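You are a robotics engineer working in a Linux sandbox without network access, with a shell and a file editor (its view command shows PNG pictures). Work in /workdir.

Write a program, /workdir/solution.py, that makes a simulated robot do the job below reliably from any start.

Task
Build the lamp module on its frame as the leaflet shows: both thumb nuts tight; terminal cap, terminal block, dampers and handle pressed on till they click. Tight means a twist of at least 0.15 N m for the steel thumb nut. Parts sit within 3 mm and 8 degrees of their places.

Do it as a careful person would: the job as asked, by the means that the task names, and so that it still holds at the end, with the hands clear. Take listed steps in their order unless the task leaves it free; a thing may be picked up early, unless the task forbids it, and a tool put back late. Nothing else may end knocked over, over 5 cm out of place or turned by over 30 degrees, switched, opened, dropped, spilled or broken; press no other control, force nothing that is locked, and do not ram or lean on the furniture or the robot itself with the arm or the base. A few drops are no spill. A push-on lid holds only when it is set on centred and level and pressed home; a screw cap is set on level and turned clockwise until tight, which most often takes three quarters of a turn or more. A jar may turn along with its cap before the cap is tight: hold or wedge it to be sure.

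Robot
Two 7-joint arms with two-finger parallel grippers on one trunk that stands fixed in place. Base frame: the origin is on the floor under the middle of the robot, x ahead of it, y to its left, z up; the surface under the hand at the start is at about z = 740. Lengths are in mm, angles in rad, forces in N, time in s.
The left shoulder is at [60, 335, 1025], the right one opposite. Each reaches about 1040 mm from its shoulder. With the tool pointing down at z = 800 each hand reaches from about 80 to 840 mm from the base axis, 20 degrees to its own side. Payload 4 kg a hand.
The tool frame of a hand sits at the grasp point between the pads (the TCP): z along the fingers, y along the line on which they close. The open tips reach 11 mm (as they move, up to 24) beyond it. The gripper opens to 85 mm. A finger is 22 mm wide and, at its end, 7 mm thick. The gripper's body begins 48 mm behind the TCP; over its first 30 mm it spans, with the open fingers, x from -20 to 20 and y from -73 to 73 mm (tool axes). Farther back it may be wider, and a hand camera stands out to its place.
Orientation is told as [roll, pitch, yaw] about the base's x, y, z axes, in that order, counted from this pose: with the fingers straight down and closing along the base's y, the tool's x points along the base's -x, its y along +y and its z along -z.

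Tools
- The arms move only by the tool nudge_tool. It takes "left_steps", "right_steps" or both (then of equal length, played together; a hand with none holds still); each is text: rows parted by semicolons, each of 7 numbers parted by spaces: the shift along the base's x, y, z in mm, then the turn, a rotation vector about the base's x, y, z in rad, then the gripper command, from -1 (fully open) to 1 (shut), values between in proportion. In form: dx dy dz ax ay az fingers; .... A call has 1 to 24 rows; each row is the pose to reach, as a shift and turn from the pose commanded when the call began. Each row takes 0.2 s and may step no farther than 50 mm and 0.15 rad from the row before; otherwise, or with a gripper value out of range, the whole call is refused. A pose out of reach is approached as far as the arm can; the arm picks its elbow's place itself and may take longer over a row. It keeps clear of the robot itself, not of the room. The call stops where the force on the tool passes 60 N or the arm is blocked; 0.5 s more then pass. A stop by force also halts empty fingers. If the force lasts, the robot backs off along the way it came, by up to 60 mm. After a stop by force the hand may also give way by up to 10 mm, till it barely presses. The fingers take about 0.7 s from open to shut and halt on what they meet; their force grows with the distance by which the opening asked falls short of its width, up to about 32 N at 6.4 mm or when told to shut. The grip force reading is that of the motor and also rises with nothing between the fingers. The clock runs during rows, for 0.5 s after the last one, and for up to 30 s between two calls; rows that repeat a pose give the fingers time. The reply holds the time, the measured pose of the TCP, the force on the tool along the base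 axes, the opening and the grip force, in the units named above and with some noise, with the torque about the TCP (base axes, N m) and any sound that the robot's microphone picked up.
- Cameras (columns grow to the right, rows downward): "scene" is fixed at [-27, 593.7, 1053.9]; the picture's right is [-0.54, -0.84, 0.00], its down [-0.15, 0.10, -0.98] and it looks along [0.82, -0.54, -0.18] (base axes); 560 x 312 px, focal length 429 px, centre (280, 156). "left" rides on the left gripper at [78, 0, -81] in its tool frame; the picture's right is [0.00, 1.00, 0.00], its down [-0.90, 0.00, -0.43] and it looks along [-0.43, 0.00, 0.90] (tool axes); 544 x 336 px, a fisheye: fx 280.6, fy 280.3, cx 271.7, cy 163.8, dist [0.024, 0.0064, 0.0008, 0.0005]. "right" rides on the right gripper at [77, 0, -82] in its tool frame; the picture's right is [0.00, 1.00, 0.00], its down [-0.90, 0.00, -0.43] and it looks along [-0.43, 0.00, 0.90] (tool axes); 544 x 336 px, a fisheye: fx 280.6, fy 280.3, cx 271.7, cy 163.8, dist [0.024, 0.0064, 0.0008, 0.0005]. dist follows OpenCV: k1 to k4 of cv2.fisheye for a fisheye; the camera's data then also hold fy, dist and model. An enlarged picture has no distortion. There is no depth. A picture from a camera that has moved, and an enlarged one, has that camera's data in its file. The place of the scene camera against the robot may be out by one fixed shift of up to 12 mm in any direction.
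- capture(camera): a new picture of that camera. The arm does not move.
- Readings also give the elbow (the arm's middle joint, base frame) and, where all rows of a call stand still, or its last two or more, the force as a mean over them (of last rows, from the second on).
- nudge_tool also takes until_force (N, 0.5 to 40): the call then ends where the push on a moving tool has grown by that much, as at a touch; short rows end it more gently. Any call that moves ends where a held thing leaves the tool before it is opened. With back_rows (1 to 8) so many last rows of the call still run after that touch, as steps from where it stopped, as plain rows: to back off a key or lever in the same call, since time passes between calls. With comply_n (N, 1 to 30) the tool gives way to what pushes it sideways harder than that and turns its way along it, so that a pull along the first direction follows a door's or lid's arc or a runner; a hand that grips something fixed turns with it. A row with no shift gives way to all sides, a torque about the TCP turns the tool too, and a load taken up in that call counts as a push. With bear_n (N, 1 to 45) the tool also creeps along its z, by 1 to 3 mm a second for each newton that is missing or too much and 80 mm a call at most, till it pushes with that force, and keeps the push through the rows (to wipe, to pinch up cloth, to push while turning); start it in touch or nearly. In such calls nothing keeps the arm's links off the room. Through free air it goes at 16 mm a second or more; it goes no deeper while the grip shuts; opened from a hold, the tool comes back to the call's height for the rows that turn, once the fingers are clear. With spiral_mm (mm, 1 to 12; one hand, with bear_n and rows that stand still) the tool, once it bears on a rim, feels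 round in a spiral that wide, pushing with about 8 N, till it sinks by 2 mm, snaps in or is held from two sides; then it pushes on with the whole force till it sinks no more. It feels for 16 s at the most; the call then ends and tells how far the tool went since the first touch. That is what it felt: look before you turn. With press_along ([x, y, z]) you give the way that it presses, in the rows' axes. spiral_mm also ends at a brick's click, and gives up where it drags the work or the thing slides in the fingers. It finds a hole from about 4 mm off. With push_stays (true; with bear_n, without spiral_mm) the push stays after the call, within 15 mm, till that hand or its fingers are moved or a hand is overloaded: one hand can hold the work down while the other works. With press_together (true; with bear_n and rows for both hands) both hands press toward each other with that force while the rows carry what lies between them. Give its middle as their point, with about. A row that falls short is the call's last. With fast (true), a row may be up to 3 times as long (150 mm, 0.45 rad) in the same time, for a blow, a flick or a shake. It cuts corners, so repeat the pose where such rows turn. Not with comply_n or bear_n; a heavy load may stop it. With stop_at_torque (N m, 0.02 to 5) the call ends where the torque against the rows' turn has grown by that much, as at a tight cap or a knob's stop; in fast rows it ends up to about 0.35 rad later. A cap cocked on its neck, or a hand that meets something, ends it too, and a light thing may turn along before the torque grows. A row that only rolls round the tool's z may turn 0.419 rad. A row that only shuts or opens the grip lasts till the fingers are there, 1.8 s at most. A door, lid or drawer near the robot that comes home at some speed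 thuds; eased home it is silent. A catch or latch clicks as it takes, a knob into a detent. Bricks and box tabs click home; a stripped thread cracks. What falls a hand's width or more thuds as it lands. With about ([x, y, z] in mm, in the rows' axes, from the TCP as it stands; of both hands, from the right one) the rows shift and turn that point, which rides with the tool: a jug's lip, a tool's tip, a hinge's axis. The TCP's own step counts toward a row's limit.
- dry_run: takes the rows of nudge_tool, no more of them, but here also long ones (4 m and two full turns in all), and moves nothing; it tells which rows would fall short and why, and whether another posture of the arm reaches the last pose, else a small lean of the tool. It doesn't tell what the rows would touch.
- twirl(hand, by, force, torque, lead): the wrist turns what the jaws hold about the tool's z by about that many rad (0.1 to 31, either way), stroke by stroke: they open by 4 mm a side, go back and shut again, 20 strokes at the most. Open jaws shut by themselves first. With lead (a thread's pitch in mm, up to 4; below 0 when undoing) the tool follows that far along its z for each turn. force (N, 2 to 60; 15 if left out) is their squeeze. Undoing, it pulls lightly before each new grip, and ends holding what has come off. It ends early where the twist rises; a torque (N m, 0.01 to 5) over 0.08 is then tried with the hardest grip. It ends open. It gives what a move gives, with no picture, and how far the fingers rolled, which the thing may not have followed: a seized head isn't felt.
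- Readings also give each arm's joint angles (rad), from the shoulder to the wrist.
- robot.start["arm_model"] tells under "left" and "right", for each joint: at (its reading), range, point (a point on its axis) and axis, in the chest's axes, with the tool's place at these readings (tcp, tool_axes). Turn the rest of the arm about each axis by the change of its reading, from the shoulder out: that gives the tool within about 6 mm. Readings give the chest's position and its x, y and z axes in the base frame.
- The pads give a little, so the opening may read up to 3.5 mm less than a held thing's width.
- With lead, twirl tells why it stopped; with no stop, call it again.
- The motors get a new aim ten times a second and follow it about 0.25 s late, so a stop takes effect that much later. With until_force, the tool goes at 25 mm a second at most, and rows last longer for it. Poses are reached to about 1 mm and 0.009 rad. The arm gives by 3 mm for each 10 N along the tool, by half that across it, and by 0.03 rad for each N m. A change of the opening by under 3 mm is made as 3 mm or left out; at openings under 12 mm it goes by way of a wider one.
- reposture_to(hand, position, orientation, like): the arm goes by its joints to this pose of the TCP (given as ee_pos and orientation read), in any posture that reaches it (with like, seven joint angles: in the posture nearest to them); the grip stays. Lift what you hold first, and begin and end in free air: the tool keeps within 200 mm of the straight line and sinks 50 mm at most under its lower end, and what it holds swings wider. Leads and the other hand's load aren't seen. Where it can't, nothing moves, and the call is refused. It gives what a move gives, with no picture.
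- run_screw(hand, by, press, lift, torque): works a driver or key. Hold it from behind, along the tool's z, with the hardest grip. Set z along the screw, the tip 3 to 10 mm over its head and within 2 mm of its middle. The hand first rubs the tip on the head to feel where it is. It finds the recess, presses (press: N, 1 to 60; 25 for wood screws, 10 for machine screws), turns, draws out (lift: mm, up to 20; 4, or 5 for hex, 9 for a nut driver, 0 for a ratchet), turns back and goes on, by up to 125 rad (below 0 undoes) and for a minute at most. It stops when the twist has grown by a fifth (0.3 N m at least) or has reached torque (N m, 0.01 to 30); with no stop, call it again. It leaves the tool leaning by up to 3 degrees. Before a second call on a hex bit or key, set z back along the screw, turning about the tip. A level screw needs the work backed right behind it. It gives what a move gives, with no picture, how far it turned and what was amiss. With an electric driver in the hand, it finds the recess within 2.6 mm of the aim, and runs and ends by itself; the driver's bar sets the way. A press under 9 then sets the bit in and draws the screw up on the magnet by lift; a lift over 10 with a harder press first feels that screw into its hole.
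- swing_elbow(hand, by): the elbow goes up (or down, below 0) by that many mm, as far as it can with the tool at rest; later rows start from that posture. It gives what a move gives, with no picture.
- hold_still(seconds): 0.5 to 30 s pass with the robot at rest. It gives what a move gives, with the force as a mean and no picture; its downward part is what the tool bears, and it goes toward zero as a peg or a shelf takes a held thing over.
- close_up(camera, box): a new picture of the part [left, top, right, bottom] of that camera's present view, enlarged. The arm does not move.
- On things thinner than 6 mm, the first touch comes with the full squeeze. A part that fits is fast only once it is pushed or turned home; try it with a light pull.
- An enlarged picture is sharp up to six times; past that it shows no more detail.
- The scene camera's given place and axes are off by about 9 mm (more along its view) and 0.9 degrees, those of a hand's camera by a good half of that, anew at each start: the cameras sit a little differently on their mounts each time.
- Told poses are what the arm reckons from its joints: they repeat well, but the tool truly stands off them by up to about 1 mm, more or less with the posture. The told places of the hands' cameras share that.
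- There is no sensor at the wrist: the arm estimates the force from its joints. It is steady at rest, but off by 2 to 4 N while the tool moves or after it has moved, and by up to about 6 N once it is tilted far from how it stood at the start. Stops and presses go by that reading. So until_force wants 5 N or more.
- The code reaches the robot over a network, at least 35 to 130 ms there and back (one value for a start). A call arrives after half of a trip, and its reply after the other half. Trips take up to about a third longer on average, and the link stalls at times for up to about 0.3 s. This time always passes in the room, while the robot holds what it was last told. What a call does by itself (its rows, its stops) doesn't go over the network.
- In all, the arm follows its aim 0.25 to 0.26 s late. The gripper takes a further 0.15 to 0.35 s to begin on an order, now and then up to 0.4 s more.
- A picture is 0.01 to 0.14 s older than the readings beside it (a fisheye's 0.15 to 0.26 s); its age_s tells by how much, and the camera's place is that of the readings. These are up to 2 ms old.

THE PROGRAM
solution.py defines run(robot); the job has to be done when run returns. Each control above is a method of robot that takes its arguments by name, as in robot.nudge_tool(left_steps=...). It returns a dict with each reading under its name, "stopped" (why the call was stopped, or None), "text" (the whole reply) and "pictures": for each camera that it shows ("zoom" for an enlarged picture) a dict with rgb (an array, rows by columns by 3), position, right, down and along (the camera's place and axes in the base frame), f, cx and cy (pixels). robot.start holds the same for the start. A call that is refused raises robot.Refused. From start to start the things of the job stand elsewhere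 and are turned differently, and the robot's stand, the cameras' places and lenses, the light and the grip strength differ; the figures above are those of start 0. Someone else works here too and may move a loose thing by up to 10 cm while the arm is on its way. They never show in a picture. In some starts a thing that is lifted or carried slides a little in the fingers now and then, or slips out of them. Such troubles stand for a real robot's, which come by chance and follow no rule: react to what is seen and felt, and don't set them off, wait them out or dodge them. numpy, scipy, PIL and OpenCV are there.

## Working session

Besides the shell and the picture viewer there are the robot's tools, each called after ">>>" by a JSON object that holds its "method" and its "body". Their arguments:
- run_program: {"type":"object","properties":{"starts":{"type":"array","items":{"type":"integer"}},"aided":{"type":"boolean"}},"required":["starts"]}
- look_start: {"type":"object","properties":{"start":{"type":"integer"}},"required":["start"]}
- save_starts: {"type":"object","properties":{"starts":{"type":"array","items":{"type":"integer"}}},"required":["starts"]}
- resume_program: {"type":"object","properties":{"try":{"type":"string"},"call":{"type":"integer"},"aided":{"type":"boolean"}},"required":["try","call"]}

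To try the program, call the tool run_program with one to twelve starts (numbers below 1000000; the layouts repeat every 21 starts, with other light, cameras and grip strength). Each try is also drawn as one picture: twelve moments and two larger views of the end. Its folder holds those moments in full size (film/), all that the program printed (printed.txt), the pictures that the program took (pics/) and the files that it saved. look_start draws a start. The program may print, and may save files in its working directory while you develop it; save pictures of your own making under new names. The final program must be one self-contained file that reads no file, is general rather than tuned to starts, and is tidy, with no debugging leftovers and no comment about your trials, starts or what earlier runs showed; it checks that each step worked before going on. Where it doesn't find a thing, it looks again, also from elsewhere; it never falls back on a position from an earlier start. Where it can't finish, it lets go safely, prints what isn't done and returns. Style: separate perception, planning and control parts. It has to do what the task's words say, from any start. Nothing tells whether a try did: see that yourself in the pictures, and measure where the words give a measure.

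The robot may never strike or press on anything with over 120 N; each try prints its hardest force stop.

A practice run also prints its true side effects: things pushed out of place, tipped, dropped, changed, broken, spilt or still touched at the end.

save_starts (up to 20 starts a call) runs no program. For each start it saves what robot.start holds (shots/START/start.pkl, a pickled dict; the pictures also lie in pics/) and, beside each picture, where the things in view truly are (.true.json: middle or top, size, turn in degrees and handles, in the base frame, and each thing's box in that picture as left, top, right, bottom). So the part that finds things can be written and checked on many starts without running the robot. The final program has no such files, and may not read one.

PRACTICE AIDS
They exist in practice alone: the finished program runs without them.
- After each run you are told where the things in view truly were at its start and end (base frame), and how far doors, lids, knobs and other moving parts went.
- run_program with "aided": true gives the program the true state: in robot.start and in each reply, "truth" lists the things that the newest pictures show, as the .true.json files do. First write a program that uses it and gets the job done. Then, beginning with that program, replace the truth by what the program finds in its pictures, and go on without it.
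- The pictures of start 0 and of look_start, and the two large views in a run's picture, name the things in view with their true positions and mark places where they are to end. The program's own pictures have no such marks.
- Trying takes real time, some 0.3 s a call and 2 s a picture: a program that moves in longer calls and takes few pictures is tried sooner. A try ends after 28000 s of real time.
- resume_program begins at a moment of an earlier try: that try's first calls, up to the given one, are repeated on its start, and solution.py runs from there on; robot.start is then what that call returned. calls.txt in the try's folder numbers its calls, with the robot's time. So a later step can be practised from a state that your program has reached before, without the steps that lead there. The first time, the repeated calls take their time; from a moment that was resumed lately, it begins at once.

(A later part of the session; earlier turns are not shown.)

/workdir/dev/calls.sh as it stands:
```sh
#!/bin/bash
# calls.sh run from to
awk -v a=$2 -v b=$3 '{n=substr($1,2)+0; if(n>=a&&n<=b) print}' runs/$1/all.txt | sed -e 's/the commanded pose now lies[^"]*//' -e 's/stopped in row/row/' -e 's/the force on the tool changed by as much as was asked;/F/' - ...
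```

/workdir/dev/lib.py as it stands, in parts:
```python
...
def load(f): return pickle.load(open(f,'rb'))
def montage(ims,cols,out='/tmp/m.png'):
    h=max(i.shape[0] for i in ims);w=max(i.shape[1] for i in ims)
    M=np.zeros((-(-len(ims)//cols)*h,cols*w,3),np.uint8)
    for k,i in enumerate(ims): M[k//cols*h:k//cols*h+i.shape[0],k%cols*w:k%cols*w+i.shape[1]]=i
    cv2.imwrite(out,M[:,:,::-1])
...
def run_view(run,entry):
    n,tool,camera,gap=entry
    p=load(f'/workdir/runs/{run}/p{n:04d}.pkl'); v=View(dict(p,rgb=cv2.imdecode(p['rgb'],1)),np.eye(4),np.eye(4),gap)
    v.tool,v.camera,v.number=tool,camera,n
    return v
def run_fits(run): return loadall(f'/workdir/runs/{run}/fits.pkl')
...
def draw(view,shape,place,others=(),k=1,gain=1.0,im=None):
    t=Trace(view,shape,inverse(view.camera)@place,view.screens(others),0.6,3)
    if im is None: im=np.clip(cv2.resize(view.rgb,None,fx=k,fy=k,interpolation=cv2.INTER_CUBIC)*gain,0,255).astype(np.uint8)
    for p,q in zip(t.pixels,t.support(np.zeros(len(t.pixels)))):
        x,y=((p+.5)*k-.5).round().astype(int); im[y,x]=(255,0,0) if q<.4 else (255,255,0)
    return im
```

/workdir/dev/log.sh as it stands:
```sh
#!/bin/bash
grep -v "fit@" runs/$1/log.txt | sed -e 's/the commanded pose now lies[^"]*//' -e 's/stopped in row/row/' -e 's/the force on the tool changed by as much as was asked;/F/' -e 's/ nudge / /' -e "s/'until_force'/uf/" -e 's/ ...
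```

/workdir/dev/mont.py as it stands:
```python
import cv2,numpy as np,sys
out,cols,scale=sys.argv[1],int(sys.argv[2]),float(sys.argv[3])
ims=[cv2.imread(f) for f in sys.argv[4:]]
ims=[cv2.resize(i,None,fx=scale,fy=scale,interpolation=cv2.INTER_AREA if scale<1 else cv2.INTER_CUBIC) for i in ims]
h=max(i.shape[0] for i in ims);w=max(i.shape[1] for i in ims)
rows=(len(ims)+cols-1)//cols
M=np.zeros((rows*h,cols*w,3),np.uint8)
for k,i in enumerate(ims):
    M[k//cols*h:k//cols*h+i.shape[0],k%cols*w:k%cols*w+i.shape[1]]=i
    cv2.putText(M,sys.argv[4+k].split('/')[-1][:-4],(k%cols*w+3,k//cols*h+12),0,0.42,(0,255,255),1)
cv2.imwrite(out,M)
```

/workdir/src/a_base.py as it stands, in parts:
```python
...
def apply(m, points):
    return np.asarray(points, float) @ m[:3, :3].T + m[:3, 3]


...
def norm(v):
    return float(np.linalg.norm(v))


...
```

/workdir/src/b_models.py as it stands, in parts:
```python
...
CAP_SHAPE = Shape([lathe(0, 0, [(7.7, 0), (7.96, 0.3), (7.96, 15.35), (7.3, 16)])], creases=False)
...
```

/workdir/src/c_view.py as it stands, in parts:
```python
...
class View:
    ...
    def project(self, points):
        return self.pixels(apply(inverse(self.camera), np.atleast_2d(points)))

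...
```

```bash
cd /workdir && dev/calls.sh 016_start24 441 463; cat > dev/tr.py <<'EOF'
# tr.py run name from to : true track of a thing
import pickle,sys
run,name,a,b=sys.argv[1],sys.argv[2],int(sys.argv[3]),int(sys.argv[4])
h=open(f'/workdir/runs/{run}/truths.pkl','rb'); last=None
while True:
    try: n,things=pickle.load(h)
    except EOFError: break
    if a<=n<=b:
        s=' | '.join('%s t%s y%s'%(t['centre'],t['tilt'],t['yaw']) for t in things if name in t['name'])
        if s!=last: print(n,s)
        last=s
EOF
python3 dev/tr.py 016_start24 cap 440 466; python3 dev/tr.py 016_start24 reflector 440 466; ls runs/016_start24/o04[4-6]*; python3 dev/mont.py /tmp/m.png 3 0.8 runs/016_start24/o0445_cap.jpg runs/016_start24/o0449_cap.jpg runs/016_start24/o0454_cap.jpg runs/016_start24/o0456_lamp.jpg runs/016_start24/o0465_cap.jpg runs/016_start24/o0504_cap.jpg
```

```text
#441 t=924.1 l {} pos=[796.6, 149.7, 797.0] yaw=2.88 F=[-2.8, -1.0, 0.7] gap=25.9 []
#442 t=926.0 l {uf: 10} pos=[796.2, 148.3, 768.2] yaw=2.878 F=[-2.3, -0.2, 0.0] gap=25.9 []
#443 t=927.4 l {} pos=[796.2, 148.3, 768.3] yaw=2.88 F=[-2.4, -0.2, 0.4] gap=16.0 []
#444 t=928.4 l hold_ {'seconds': 0.5} pos=[796.2, 148.3, 768.3] yaw=2.88 F=[-2.4, -0.2, 0.4] gap=16.0 []
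#446 t=930.1 l {} pos=[796.8, 148.3, 782.2] yaw=2.88 F=[-1.6, -1.2, -1.1] gap=16.0 []
#447 t=934.4 l {} pos=[676.2, 51.0, 868.5] yaw=1.756 F=[-1.1, -0.6, 0.6] gap=16.0 []
#448 t=935.5 l hold_ {'seconds': 0.5} pos=[676.2, 51.0, 868.4] yaw=1.756 F=[-1.0, -0.8, 0.6] gap=16.0 []
#451 t=937.7 l {} pos=[676.1, 46.3, 872.6] yaw=1.494 F=[-2.3, -0.5, 0.7] gap=16.0 []
#452 t=939.4 l {uf: 10} pos=[676.5, 45.8, 849.7] yaw=1.485 F=[-1.6, -2.2, 0.8] gap=16.0 []
#453 t=940.5 l hold_ {'seconds': 0.5} pos=[676.5, 45.7, 850.0] yaw=1.485 F=[-1.5, -2.1, 0.8] gap=16.0 []
#457 t=943.1 l {} pos=[675.7, 44.7, 850.2] yaw=1.485 F=[-2.3, -0.9, 1.2] gap=16.0 []
#458 t=945.1 l {} pos=[676.0, 46.3, 850.2] yaw=1.485 F=[-2.0, -1.5, 0.5] gap=16.0 []
#459 t=947.0 l {} pos=[675.8, 44.9, 850.5] yaw=1.494 F=[-3.9, 0.0, 0.9] gap=16.0 []
#460 t=950.8 l {uf: 8} pos=[675.9, 44.6, 843.4] yaw=1.494 F=[-3.4, -0.4, 1.6] gap=16.0 ["row 16 (left hand): F "]
#461 t=951.9 l {} pos=[676.0, 44.6, 843.3] yaw=1.494 F=[-3.1, -0.5, 1.3] gap=22.0 []
#462 t=954.0 l {} pos=[675.4, 44.8, 887.3] yaw=1.494 F=[-1.3, -1.6, 0.3] gap=22.0 []
#463 t=955.1 l hold_ {'seconds': 0.5} pos=[675.5, 44.8, 887.4] yaw=1.494 F=[-1.3, -1.5, 0.4] gap=22.0 []
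440 [795.0, 149.0, 748.0] t0 y-104.0
446 [795.0, 149.0, 762.0] t0 y-104.0
447 [675.0, 53.0, 849.0] t2 y-168.0
448 [675.0, 52.0, 848.0] t2 y-168.0
451 [676.0, 50.0, 853.0] t5 y177.0
452 [677.0, 49.0, 830.0] t5 y176.0
457 [676.0, 48.0, 830.0] t5 y176.0
458 [676.0, 50.0, 831.0] t6 y176.0
459 [676.0, 48.0, 831.0] t6 y177.0
460 [676.0, 48.0, 824.0] t6 y177.0
461 [752.0, -49.0, 748.0] t88 y-109.0
462 [744.0, -68.0, 748.0] t90 y-114.0
440 [676.0, 51.0, 788.0] t0 y-95.0
runs/016_start24/o0440_cap.jpg
runs/016_start24/o0445_cap.jpg
runs/016_start24/o0449_cap.jpg
runs/016_start24/o0450_frame.jpg
runs/016_start24/o0454_cap.jpg
runs/016_start24/o0455_frame.jpg
runs/016_start24/o0456_lamp.jpg
runs/016_start24/o0464_frame.jpg
runs/016_start24/o0465_cap.jpg
```

View /tmp/m.png

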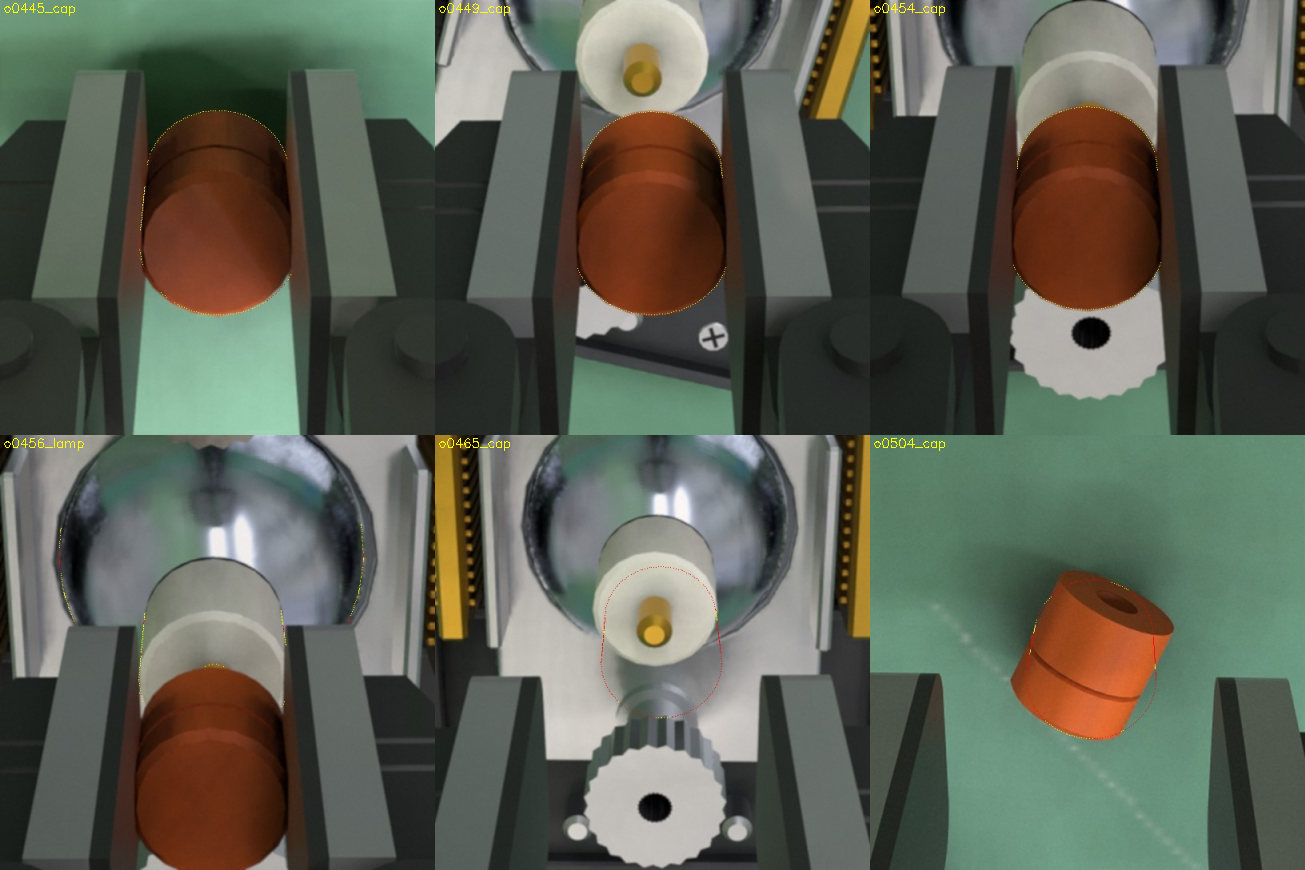

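```bash
cd /workdir && for r in 21 24 36 8; do echo "== $r"; python3 - $r <<'EOF'
import re,sys
import numpy as np
L=open(f'/workdir/runs/016_start{sys.argv[1]}/log.txt').read().split('\n')
out=[];cur=None
for i,l in enumerate(L):
    if l.startswith('  GRIP'): name=l.split('(')[0].split()[-1]; cur=None; out.append([name])
    m=re.match(r'\s+load #(\d+) \((.*)\)',l)
    if m:
        v=np.array([float(x) for x in m.group(2).replace('|','').split()])
        s=[re.search(r's=(\S+)',x).group(1) for x in L[i-2:i] if 'fit@' in x]
        if cur is None: cur=v; out[-1].append(s[-1])
        else: d=v-cur; out[-1].append('[%.1f %.1f %.2f %s]'%(d[0],d[2],d[3],'/'.join(s)))
for o in out: print(*o)
EOF
done; dev/log.sh 016_start8 | grep -A22 "MOUNT.*block" | head -40
```

```text
== 21
frame 0.61
glass 0.87 [0.2 -0.1 -0.00 0.90/0.90] [0.2 -0.1 0.00 0.88/0.88]
lamp 0.80 [-0.1 0.0 0.00 0.78/0.79] [-0.0 0.1 0.00 0.78/0.77]
screen 0.75 [-0.2 0.1 0.00 0.79/0.79] [-0.3 0.3 0.00 0.71/0.70]
screen 0.75 [-0.4 0.1 0.00 0.76/0.76] [-0.6 0.4 -0.00 0.72/0.69]
plate 0.81 [0.0 -0.0 -0.00 0.76/0.76] [0.1 -0.2 -0.00 0.75/0.76]
nut 0.51 [-0.1 -0.0 -0.00 0.60/0.60] [-0.1 -0.1 0.00 0.57/0.58]
nut 0.55 [0.3 0.0 -0.00 0.58/0.39] [0.2 0.1 -0.00 0.60/0.60]
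cap 0.86 [-0.1 -0.0 0.00 0.86/0.84] [-0.2 -0.0 0.00 0.88/0.87]
duct 0.68 [-0.2 -0.7 0.04 0.81/0.92] [-0.3 -0.7 0.04 0.71/0.71]
block 0.86 [-0.0 0.2 0.00 0.88/0.91] [-0.1 0.3 -0.00 0.90/0.91]
card 0.58 [1.1 0.2 0.01 0.80/0.81] [1.1 0.2 0.01 0.80/0.79]
damper 0.82 [0.0 -0.0 -0.00 0.94/0.95] [0.0 -0.0 -0.01 0.64/0.54]
damper 0.89 [0.1 0.0 0.00 0.92/0.95] [0.2 0.0 -0.00 0.90/0.92]
handle 0.87 [0.0 0.0 0.00 0.94/0.95] [0.2 -0.0 -0.00 0.91/0.91]
== 24
frame 0.56
glass 0.83 [0.4 -0.2 0.00 0.86/0.86] [0.5 -0.4 0.00 0.84/0.84]
lamp 0.71 [0.2 -0.0 -0.00 0.72/0.73] [0.3 -0.1 -0.00 0.74/0.76]
screen 0.73 [0.0 -0.1 0.00 0.80/0.80] [-0.0 0.0 0.00 0.75/0.71]
screen 0.77 [0.2 0.2 0.00 0.77/0.69] [-0.0 0.4 -0.00 0.73/0.73]
plate 0.71 [-0.1 0.0 0.00 0.66/0.66] [-0.5 0.0 -0.00 0.61/0.61]
nut 0.52 [0.2 0.1 -0.00 0.60/0.62] [0.2 0.1 -0.00 0.58/0.58]
nut 0.52 [-0.2 2.8 -0.01 0.44/0.59] [-0.2 2.8 -0.01 0.55/0.55]
cap 0.69 [-1.6 2.9 -0.09 0.71/0.87] [-1.6 2.9 -0.09 0.88/0.89]
cap
cap
cap
cap
cap
== 36
frame 0.62
glass 0.76 [0.1 -0.4 0.01 0.83/0.85] [0.2 -0.4 0.00 0.81/0.81]
lamp 0.77 [0.2 -0.1 -0.00 0.81/0.82] [0.3 -0.1 0.00 0.79/0.80]
screen 0.74 [-0.1 0.1 0.01 0.81/0.81] [-0.2 0.3 0.00 0.72/0.69]
screen 0.72 [-0.2 0.2 0.00 0.75/0.75] [-0.4 0.5 0.00 0.67/0.69]
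plate 0.80 [-0.2 -0.2 0.01 0.73/0.73] [-0.2 -0.3 0.01 0.82/0.83]
nut
nut 0.53 [-0.1 0.1 0.00 0.62/0.63] [-0.1 0.1 0.00 0.59/0.60]
== 8
frame 0.63
glass 0.76 [0.1 -0.2 0.01 0.84/0.84] [0.2 -0.3 0.00 0.84/0.84]
lamp 0.79 [-0.1 -0.0 0.00 0.81/0.82] [-0.1 -0.1 0.00 0.81/0.82]
screen 0.79 [0.1 0.1 0.00 0.79/0.79] [0.0 0.3 0.00 0.74/0.74]
screen 0.77 [0.0 0.1 -0.00 0.78/0.78] [-0.2 0.3 -0.00 0.69/0.72]
plate 0.67 [0.2 -0.0 0.02 0.72/0.72] [0.1 -0.2 0.01 0.65/0.67]
nut 0.54 [-0.3 0.0 0.00 0.63/0.63] [-0.3 -0.0 0.00 0.60/0.62]
nut 0.53 [-0.3 -0.0 0.00 0.59/0.33] [-0.3 0.0 0.00 0.59/0.60]
cap 0.92 [0.3 0.0 -0.00 0.93/0.55] [0.3 0.0 -0.00 0.94/0.95]
duct 0.78 [0.1 -0.0 -0.00 0.83/0.64] [0.1 -0.0 -0.00 0.56/0.57]
block 0.84 [-0.2 0.2 -0.00 0.84/0.87] [-0.3 0.3 -0.00 0.83/0.84]
card 0.69 [-0.2 0.0 0.00 0.82/0.82] [-0.2 0.0 0.00 0.88/0.88]
damper 0.87 [-0.3 -0.0 -0.00 0.90/0.91] [-0.3 -0.0 -0.00 0.65/0.56] [-0.3 -0.1 -0.01 0.66/0.49]
damper 0.89 [0.2 0.0 -0.00 0.94/0.94] [0.2 0.0 -0.01 0.91/0.92]
handle 0.91 [-0.3 0.0 -0.00 0.91/0.92] [-0.2 0.0 -0.00 0.90/0.92]
MOUNT #521 t=1034 terminal block (76.00 20.00 6.00 | 0.000 0.000 0.000)
  BRING #521 t=1034 terminal block (76.00 20.00 6.00 | 0.000 0.000 0.000)
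  GRIP #521 t=1034 terminal block(628.48 -32.86 739.99 | -0.000 0.000 1.989) plan[right w24 tip[ 0.   0.  12.5] lean0.27 c1.5]
    load #531 (-3.80 -0.05 36.13 | 0.265 0.002 0.016)
  INSERT #531 t=1046 right (76.00 20.00 6.00 | 0.000 0.000 0.000) (76.00 20.00 6.00 | 0.000 0.000 0.000)
    load #535 (-4.01 -0.01 36.29 | 0.264 0.001 0.004)
    load #540 (-4.08 -0.02 36.40 | 0.263 0.001 0.006)
    line_up [-0.17  0.16  0.73] -> [-0.17  0.16  0.73] [-0.001  0.001 -0.005] in 0
      #542 t=1060.4 r {uf: 8} pos=[720.8, -6.9, 782.6] yaw=-1.665 F=[-0.8, 1.4, 4.4] gap=24.1 ["row 12 (right hand): F "]
    entered? True [0.3  0.53 0.  ]
  IN_SEAT #547 terminal block (0.11 -0.01 0.61 | -0.000 -0.001 0.004)
    entered? True [0.11 0.61 0.  ]
  PRESS_HOME #547 t=1065 right terminal block(721.16 -1.51 746.58 | 0.001 0.000 -1.667) (76.00 20.00 6.00 | 0.000 0.000 0.000)
    line_up [ 0.42 -0.08  0.2 ] -> [-0.08  0.12  0.2 ] [ 0.002 -0.002  0.003] in 2
  IN_SEAT #561 terminal block (-0.35 -0.20 2.00 | 0.002 -0.001 0.003)
!! TROUBLE #561 in mount: the terminal block is not down in its seat
  CLEAR_HANDS #561 t=1093
SURVEY #562 t=1096
    seen frame 709,77; holder 743,-226; block 721,-1; card 745,-280; damper 520,-3; damper 631,-127; handle 628,-193 missing []
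MOUNT #595 t=1132 terminal block (76.00 20.00 6.00 | 0.000 0.000 0.000)
    entered? True [0.37 1.68 0.  ]
  IN_SEAT #597 terminal block (0.04 0.32 -0.03 | 0.002 0.004 -0.001)
    entered? True [ 0.33 -0.03  0.  ]
  PRESS_HOME #597 t=1132 left terminal block(721.51 -1.00 746.10 | 0.004 -0.002 -1.668) (76.00 20.00 6.00 | 0.000 0.000 0.000)
    line_up [ 0.1  -0.96  0.09] -> [-0.3  -0.06 -0.41] [ 0.001 -0.002  0.001] in 3
  IN_SEAT #611 terminal block (-0.31 -0.20 1.41 | 0.004 0.004 -0.003)
MOUNT #611 t=1158 hour counter card (76.00 -20.00 6.00 | 0.000 0.000 1.571)
  BRING #611 t=1158 hour counter card (76.00 -20.00 6.00 | 0.000 0.000 1.571)
  GRIP #611 t=1158 hour counter card(744.52 -280.42 747.58 | 0.000 -0.000 0.022) plan[right w5.5 tip[12.  0. 12.] lean0.00 c3.8]
    load #621 (12.07 0.29 36.11 | -0.008 0.003 -0.624)
  INSERT #621 t=1174 right (76.00 -20.00 6.00 | 0.000 0.000 1.571) (76.00 -20.00 6.00 | 0.000 -0.000 -1.571)
    load #625 (11.90 -0.08 36.16 | -0.004 0.003 -1.292)
    load #630 (11.91 -0.05 36.14 | -0.005 0.002 -0.758)
    line_up [ 0.01 -0.44  0.63] -> [0.01 0.16 0.03] [ 0.004  0.002 -0.   ] in 2
      #634 t=1194.6 r {uf: 8} pos=[672.4, 3.5, 782.0] yaw=3.059 F=[0.0, -0.2, 3.0] gap=4.9 ["row 20 (right hand): F "]
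    entered? True [ 0.3 -0.2  0. ]
  IN_SEAT #639 hour counter card (0.08 0.18 0.34 | -0.000 -0.003 0.003)
    entered? True [0.2  0.34 0.  ]
MOUNT #639 t=1199 damper (-54.00 -31.00 6.00 | 0.000 0.000 0.000)
  BRING #639 t=1199 damper (-54.00 -31.00 6.00 | 0.000 0.000 0.000)
```

```bash
cd /workdir && dev/log.sh 016_start24 | grep -A8 "GRIP.*thumb" | tail -10; python3 dev/tr.py 016_start24 nut 325 352; dev/calls.sh 016_start24 333 350; echo; dev/calls.sh 016_start8 552 558; dev/calls.sh 016_start8 602 608; python3 dev/tr.py 016_start8 block 540 770;  python3 dev/tr.py 016_start21 block 515 560; python3 dev/tr.py 016_start36 nut 208 222; dev/calls.sh 016_start36 211 218
```

```text
--
  GRIP #315 t=585 thumb nut(629.88 376.20 739.98 | 0.000 -0.000 0.000) plan[left w22.6 tip[ 0.  0. 18.] lean0.00 c1.2]
    load #326 (-1.30 -0.02 43.10 | 0.017 -0.007 -0.762)
  INSERT #326 t=603 left (38.00 0.00 28.30 | 0.000 0.000 0.000) (38.00 0.00 28.30 | -0.000 0.000 3.142)
    load #330 (-1.49 -0.03 45.93 | 0.011 -0.001 -0.100)
    load #335 (-1.47 -0.02 45.93 | 0.010 -0.000 -0.089)
    line_up [-0.12  0.3  -0.27] -> [0.28 0.2  0.13] [0.002 0.002 0.001] in 3
      #340 t=627.1 l {uf: 8} pos=[674.2, 13.0, 819.1] yaw=2.012 F=[-0.8, 0.5, 1.5] gap=21.2 ["row 17 (left hand): F "]
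    entered? True [0.38 5.03 0.  ]
  IN_SEAT #345 thumb nut (-0.19 -0.13 4.43 | -0.007 -0.001 -0.000)
325 [679.0, 90.0, 783.0] t0 y91.0 | [630.0, 375.0, 755.0] t1 y-67.0
327 [679.0, 90.0, 783.0] t0 y91.0 | [630.0, 376.0, 769.0] t1 y-67.0
328 [679.0, 90.0, 783.0] t0 y91.0 | [672.0, 14.0, 853.0] t0 y-72.0
332 [679.0, 90.0, 783.0] t0 y91.0 | [674.0, 13.0, 819.0] t0 y-42.0
333 [679.0, 90.0, 783.0] t0 y91.0 | [673.0, 14.0, 796.0] t0 y-42.0
337 [679.0, 90.0, 783.0] t0 y91.0 | [673.0, 13.0, 797.0] t1 y-42.0
338 [679.0, 90.0, 783.0] t0 y91.0 | [673.0, 14.0, 797.0] t1 y-42.0
339 [679.0, 90.0, 783.0] t0 y91.0 | [674.0, 14.0, 797.0] t0 y-42.0
340 [680.0, 90.0, 783.0] t0 y91.0 | [674.0, 14.0, 789.0] t0 y-42.0
350 [680.0, 90.0, 783.0] t0 y91.0 | [674.0, 14.0, 788.0] t0 y-42.0
#333 t=615.7 l {uf: 10} pos=[673.8, 13.2, 826.6] yaw=2.021 F=[-1.6, 0.4, 2.7] gap=21.2 []
#334 t=616.7 l hold_ {'seconds': 0.5} pos=[673.8, 13.1, 826.8] yaw=2.021 F=[-1.6, 0.3, 2.7] gap=21.2 []
#337 t=619.4 l {} pos=[673.6, 12.3, 827.0] yaw=2.012 F=[-1.7, 0.0, 2.3] gap=21.2 []
#338 t=621.3 l {} pos=[673.9, 12.5, 827.2] yaw=2.012 F=[-0.9, 0.3, 0.6] gap=21.2 []
#339 t=623.3 l {} pos=[674.2, 13.0, 827.2] yaw=2.012 F=[-0.7, 0.2, 0.2] gap=21.2 []
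#340 t=627.1 l {uf: 8} pos=[674.2, 13.0, 819.1] yaw=2.012 F=[-0.8, 0.5, 1.5] gap=21.2 ["row 17 (left hand): F "]
#341 t=628.1 l {} pos=[674.2, 13.0, 819.1] yaw=2.012 F=[-0.5, 0.5, 0.9] gap=28.4 []
#342 t=630.2 l {} pos=[674.1, 13.1, 863.1] yaw=2.012 F=[-1.4, -1.5, 0.5] gap=28.4 []
#343 t=631.3 l hold_ {'seconds': 0.5} pos=[674.2, 13.2, 862.9] yaw=2.012 F=[-1.3, -1.4, 0.4] gap=28.4 []
#346 t=633.4 l {} pos=[674.0, 13.4, 874.6] yaw=2.012 F=[-1.6, -0.4, 1.2] gap=28.4 []
#347 t=634.6 l {} pos=[673.9, 13.3, 874.7] yaw=2.012 F=[-1.6, -0.4, 1.2] gap=0.0 []
#348 t=639.9 l {} pos=[680.4, 97.9, 875.0] yaw=-2.548 F=[-0.7, -2.0, 0.8] gap=0.0 []
#349 t=643.3 l {} pos=[683.9, 135.3, 788.7] yaw=-1.654 F=[1.5, -0.4, 0.6] gap=0.0 []
#350 t=645.8 l {uf: 6} pos=[683.5, 135.4, 770.5] yaw=-1.655 F=[1.4, -0.7, 2.0] gap=0.0 ["row 8 (left hand): F "]

#552 t=1076.0 r {uf: 10} pos=[723.5, -5.0, 800.3] yaw=2.621 F=[-2.9, -0.1, 2.7] gap=0.0 []
#553 t=1078.0 r {} pos=[722.8, -4.6, 798.9] yaw=2.616 F=[-1.5, -0.5, 0.8] gap=0.0 []
#554 t=1079.9 r {} pos=[723.0, -4.8, 800.3] yaw=2.616 F=[-1.4, -0.4, 2.7] gap=0.0 []
#555 t=1082.8 r {uf: 15} pos=[723.7, -4.4, 797.3] yaw=2.615 F=[-5.7, -1.0, 10.3] gap=0.0 []
#556 t=1086.0 r {uf: 28} pos=[725.3, -4.3, 796.9] yaw=2.613 F=[-9.9, -3.5, 23.9] gap=0.0 []
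#557 t=1089.7 r {uf: 40} pos=[726.1, -4.3, 796.7] yaw=2.613 F=[-16.4, -7.4, 40.9] gap=0.0 []
#558 t=1091.9 r {} pos=[723.2, -5.5, 811.4] yaw=2.616 F=[-2.2, 0.5, 2.9] gap=0.0 []
#602 t=1141.0 l {} pos=[727.7, -4.2, 798.0] yaw=2.615 F=[-0.7, 1.1, -2.3] gap=0.0 []
#603 t=1143.0 l {} pos=[728.0, -4.9, 798.9] yaw=2.617 F=[1.1, -0.3, -2.4] gap=0.0 []
#604 t=1144.9 l {} pos=[727.5, -4.7, 798.0] yaw=2.617 F=[2.1, 0.4, -0.4] gap=0.0 []
#605 t=1147.7 l {uf: 15} pos=[728.7, -5.9, 796.2] yaw=2.616 F=[-1.4, 2.2, 8.3] gap=0.0 []
#606 t=1150.8 l {uf: 28} pos=[729.7, -5.8, 795.8] yaw=2.617 F=[-5.3, 4.5, 21.7] gap=0.0 []
#607 t=1154.5 l {uf: 40} pos=[730.5, -5.9, 795.7] yaw=2.62 F=[-13.2, 8.8, 38.7] gap=0.0 []
#608 t=1156.7 l {} pos=[727.2, -4.6, 810.5] yaw=2.618 F=[0.4, 0.4, -1.8] gap=0.0 []
540 [721.0, -1.0, 769.0] t0 y-95.0
542 [721.0, -1.0, 759.0] t0 y-95.0
555 [722.0, -1.0, 759.0] t1 y-95.0
556 [723.0, -1.0, 759.0] t6 y-95.0
557 [723.0, 0.0, 759.0] t6 y-95.0
558 [723.0, 0.0, 759.0] t0 y-95.0
605 [723.0, -1.0, 759.0] t3 y-95.0
606 [724.0, -1.0, 759.0] t5 y-95.0
607 [725.0, -1.0, 759.0] t5 y-95.0
608 [724.0, -1.0, 759.0] t0 y-95.0
681 [725.0, -1.0, 759.0] t0 y-95.0
707 [725.0, -2.0, 759.0] t0 y-95.0
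722 [726.0, -2.0, 759.0] t0 y-96.0
724 [727.0, -2.0, 759.0] t0 y-96.0
765 [727.0, -3.0, 759.0] t0 y-96.0
515 [691.0, -20.0, 791.0] t1 y-100.0
516 [691.0, -21.0, 768.0] t0 y-100.0
517 [691.0, -21.0, 769.0] t0 y-100.0
520 [692.0, -21.0, 759.0] t0 y-100.0
533 [692.0, -21.0, 759.0] t3 y-100.0
534 [692.0, -21.0, 759.0] t5 y-100.0
535 [693.0, -22.0, 759.0] t4 y-100.0
536 [693.0, -21.0, 758.0] t0 y-100.0
208 [529.0, 209.0, 755.0] t0 y-121.0 | [728.0, 381.0, 755.0] t0 y-117.0
216 [585.0, 176.0, 751.0] t78 y83.0 | [728.0, 381.0, 755.0] t0 y-117.0
217 [585.0, 173.0, 750.0] t80 y72.0 | [728.0, 381.0, 755.0] t0 y-117.0
#211 t=313.0 l {} pos=[697.5, 45.2, 875.6] yaw=1.792 F=[2.5, -2.9, -1.2] gap=64.0 []
#212 t=314.2 l {} pos=[697.6, 45.3, 874.5] yaw=1.793 F=[2.9, -2.6, -0.7] gap=32.8 []
#213 t=317.2 l {} pos=[529.5, 209.3, 823.9] yaw=1.833 F=[0.6, -2.4, -0.6] gap=32.8 []
#214 t=318.3 l hold_ {'seconds': 0.5} pos=[529.6, 209.2, 824.2] yaw=1.833 F=[0.5, -2.4, -0.6] gap=32.8 []
#216 t=319.6 l {} pos=[530.1, 209.3, 812.0] yaw=1.833 F=[0.4, -1.2, 0.8] gap=32.8 []
#217 t=321.6 l {uf: 10} pos=[529.6, 208.8, 783.2] yaw=1.833 F=[-1.6, 0.9, 0.6] gap=32.8 []
#218 t=323.0 l {} pos=[529.6, 208.8, 783.2] yaw=1.833 F=[-1.6, 0.9, 0.6] gap=0.0 []
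```

```bash
cd /workdir && cat > dev/g9.py <<'EOF'
exec(open('/workdir/dev/lib.py').read())
run='016_start24'; ims=[]
fits=[f for f in run_fits(run) if f['shape']=='cap'][:4]
for f in fits:
    v=run_view(run,f['views'][0]); im=draw(v,CAP_SHAPE,f['place'],k=3,gain=1.5)
    c=(v.project(apply(f['place'],[0,0,8]))[0]*3).astype(int); h=int(v.focal[0]/norm(f['place'][:3,3]-v.camera[:3,3])*15*3)
    ims.append(cv2.resize(im[max(c[1]-h,0):c[1]+h,max(c[0]-h,0):c[0]+h],(640,640),interpolation=cv2.INTER_AREA))
montage(ims[1:],3)
EOF
python3 dev/g9.py
```

```text
(no output)
```

View /tmp/m.png

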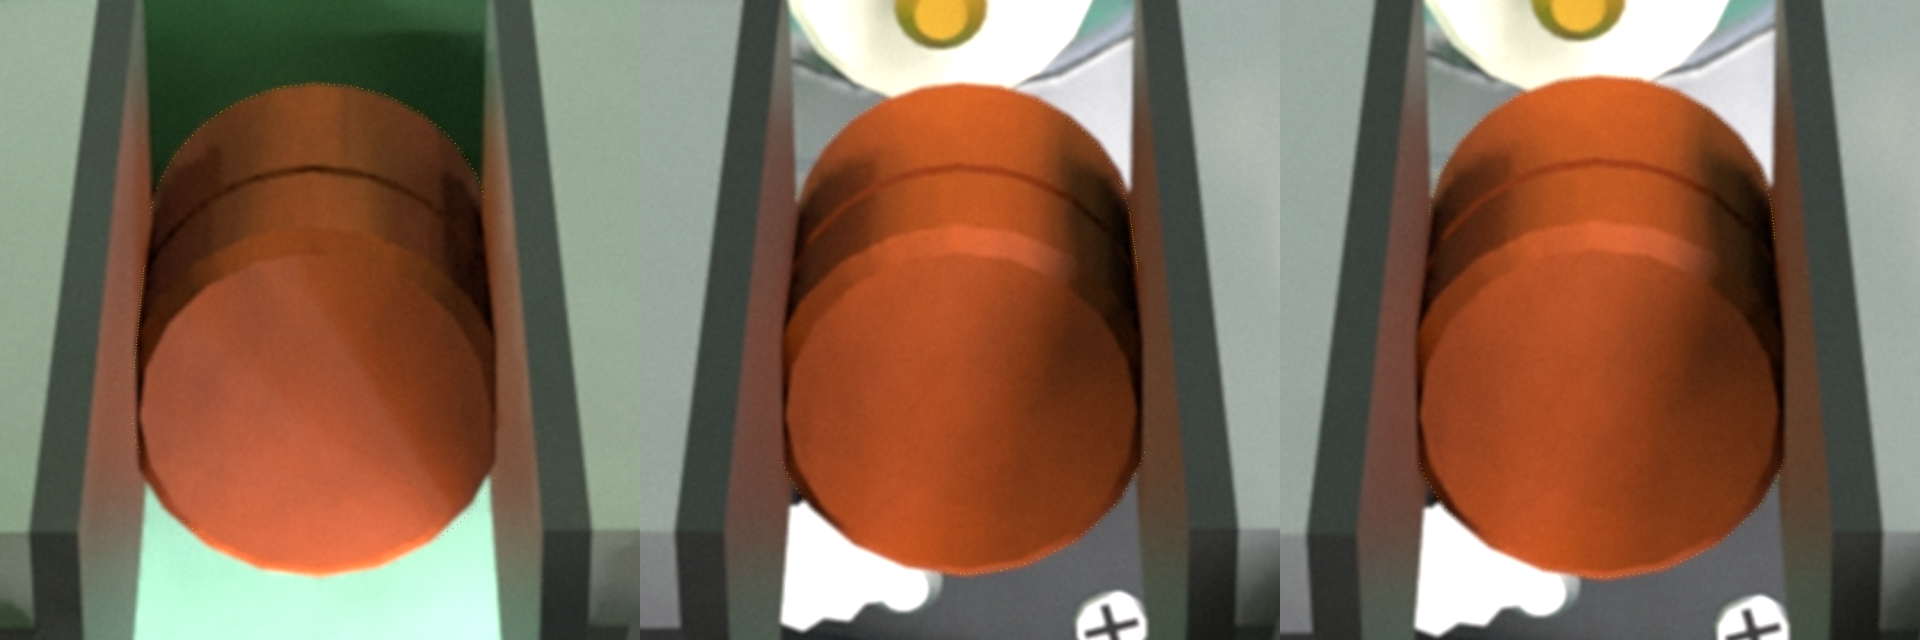

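```bash
cd /workdir && python3 dev/tr.py 016_start21 duct 478 497; dev/calls.sh 016_start21 479 495 130; python3 dev/mont.py /tmp/m.png 4 0.85 $(ls runs/016_start21/o04[789]*duct.jpg | head -4) $(ls runs/016_start21/o05[0-1]*block.jpg | head -2) $(ls runs/016_start21/o05[4-5]*card.jpg | head -2)  $(ls runs/016_start21/o05[7-8]*damper.jpg | head -2) $(ls runs/016_start21/o07[6]*handle.jpg | head -2)
```

```text
478 [740.0, -256.0, 764.0] t0 y7.0
480 [741.0, -257.0, 765.0] t0 y7.0
483 [741.0, -257.0, 779.0] t0 y7.0
484 [674.0, 0.0, 857.0] t2 y-10.0
485 [674.0, -1.0, 858.0] t2 y-10.0
486 [673.0, -1.0, 858.0] t2 y-10.0
487 [674.0, -1.0, 858.0] t2 y-10.0
488 [675.0, 0.0, 798.0] t0 y-10.0
489 [675.0, 3.0, 775.0] t0 y-10.0
494 [675.0, 3.0, 770.0] t0 y-10.0
495 [675.0, 2.0, 762.0] t0 y-10.0
#479 t=967.0 r {uf: 10} pos=[742.0, -263.6, 783.2] yaw=-1.45 F=[2.3, 0.2, 0.9] gap=54.3 []
#480 t=968.9 r {} pos=[741.6, -263.3, 783.3] yaw=-1.45 F=[1.0, 1.8, -0.3] gap=44.0 []
#481 t=969.9 r hold_ {'seconds': 0.5} pos=[741.7, -263.2, 783.4] yaw=-1.45 F=[1.1, 1.8, -0.4] gap=44.0 []
#483 t=971.6 r {} pos=[741.4, -263.6, 797.4] yaw=-1.45 F=[1.5, 0.7, 0.1] gap=44.0 []
#484 t=976.3 r {} pos=[672.7, -6.7, 875.9] yaw=-1.74 F=[0.5, 1.2, -1.1] gap=44.0 []
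#485 t=977.4 r hold_ {'seconds': 0.5} pos=[672.6, -6.8, 876.4] yaw=-1.74 F=[0.3, 0.9, -1.2] gap=44.0 []
#488 t=980.0 r {} pos=[673.7, -6.6, 816.7] yaw=-1.747 F=[-0.1, 1.0, -0.7] gap=44.0 []
#489 t=982.1 r {uf: 10} pos=[674.1, -4.3, 793.4] yaw=-1.738 F=[0.7, 0.0, 0.3] gap=44.0 []
#490 t=983.2 r hold_ {'seconds': 0.5} pos=[674.2, -4.3, 793.7] yaw=-1.738 F=[0.7, 0.0, 0.1] gap=44.0 []
#493 t=985.9 r {} pos=[673.9, -4.0, 793.5] yaw=-1.738 F=[1.0, 0.6, 0.5] gap=44.0 []
#494 t=988.9 r {uf: 8} pos=[674.1, -4.3, 788.2] yaw=-1.74 F=[0.9, 0.5, 0.1] gap=44.0 ["row 12 (right hand): F "]
#495 t=990.1 r {} pos=[674.1, -4.3, 788.2] yaw=-1.74 F=[0.9, 0.6, 0.3] gap=49.5 []
```

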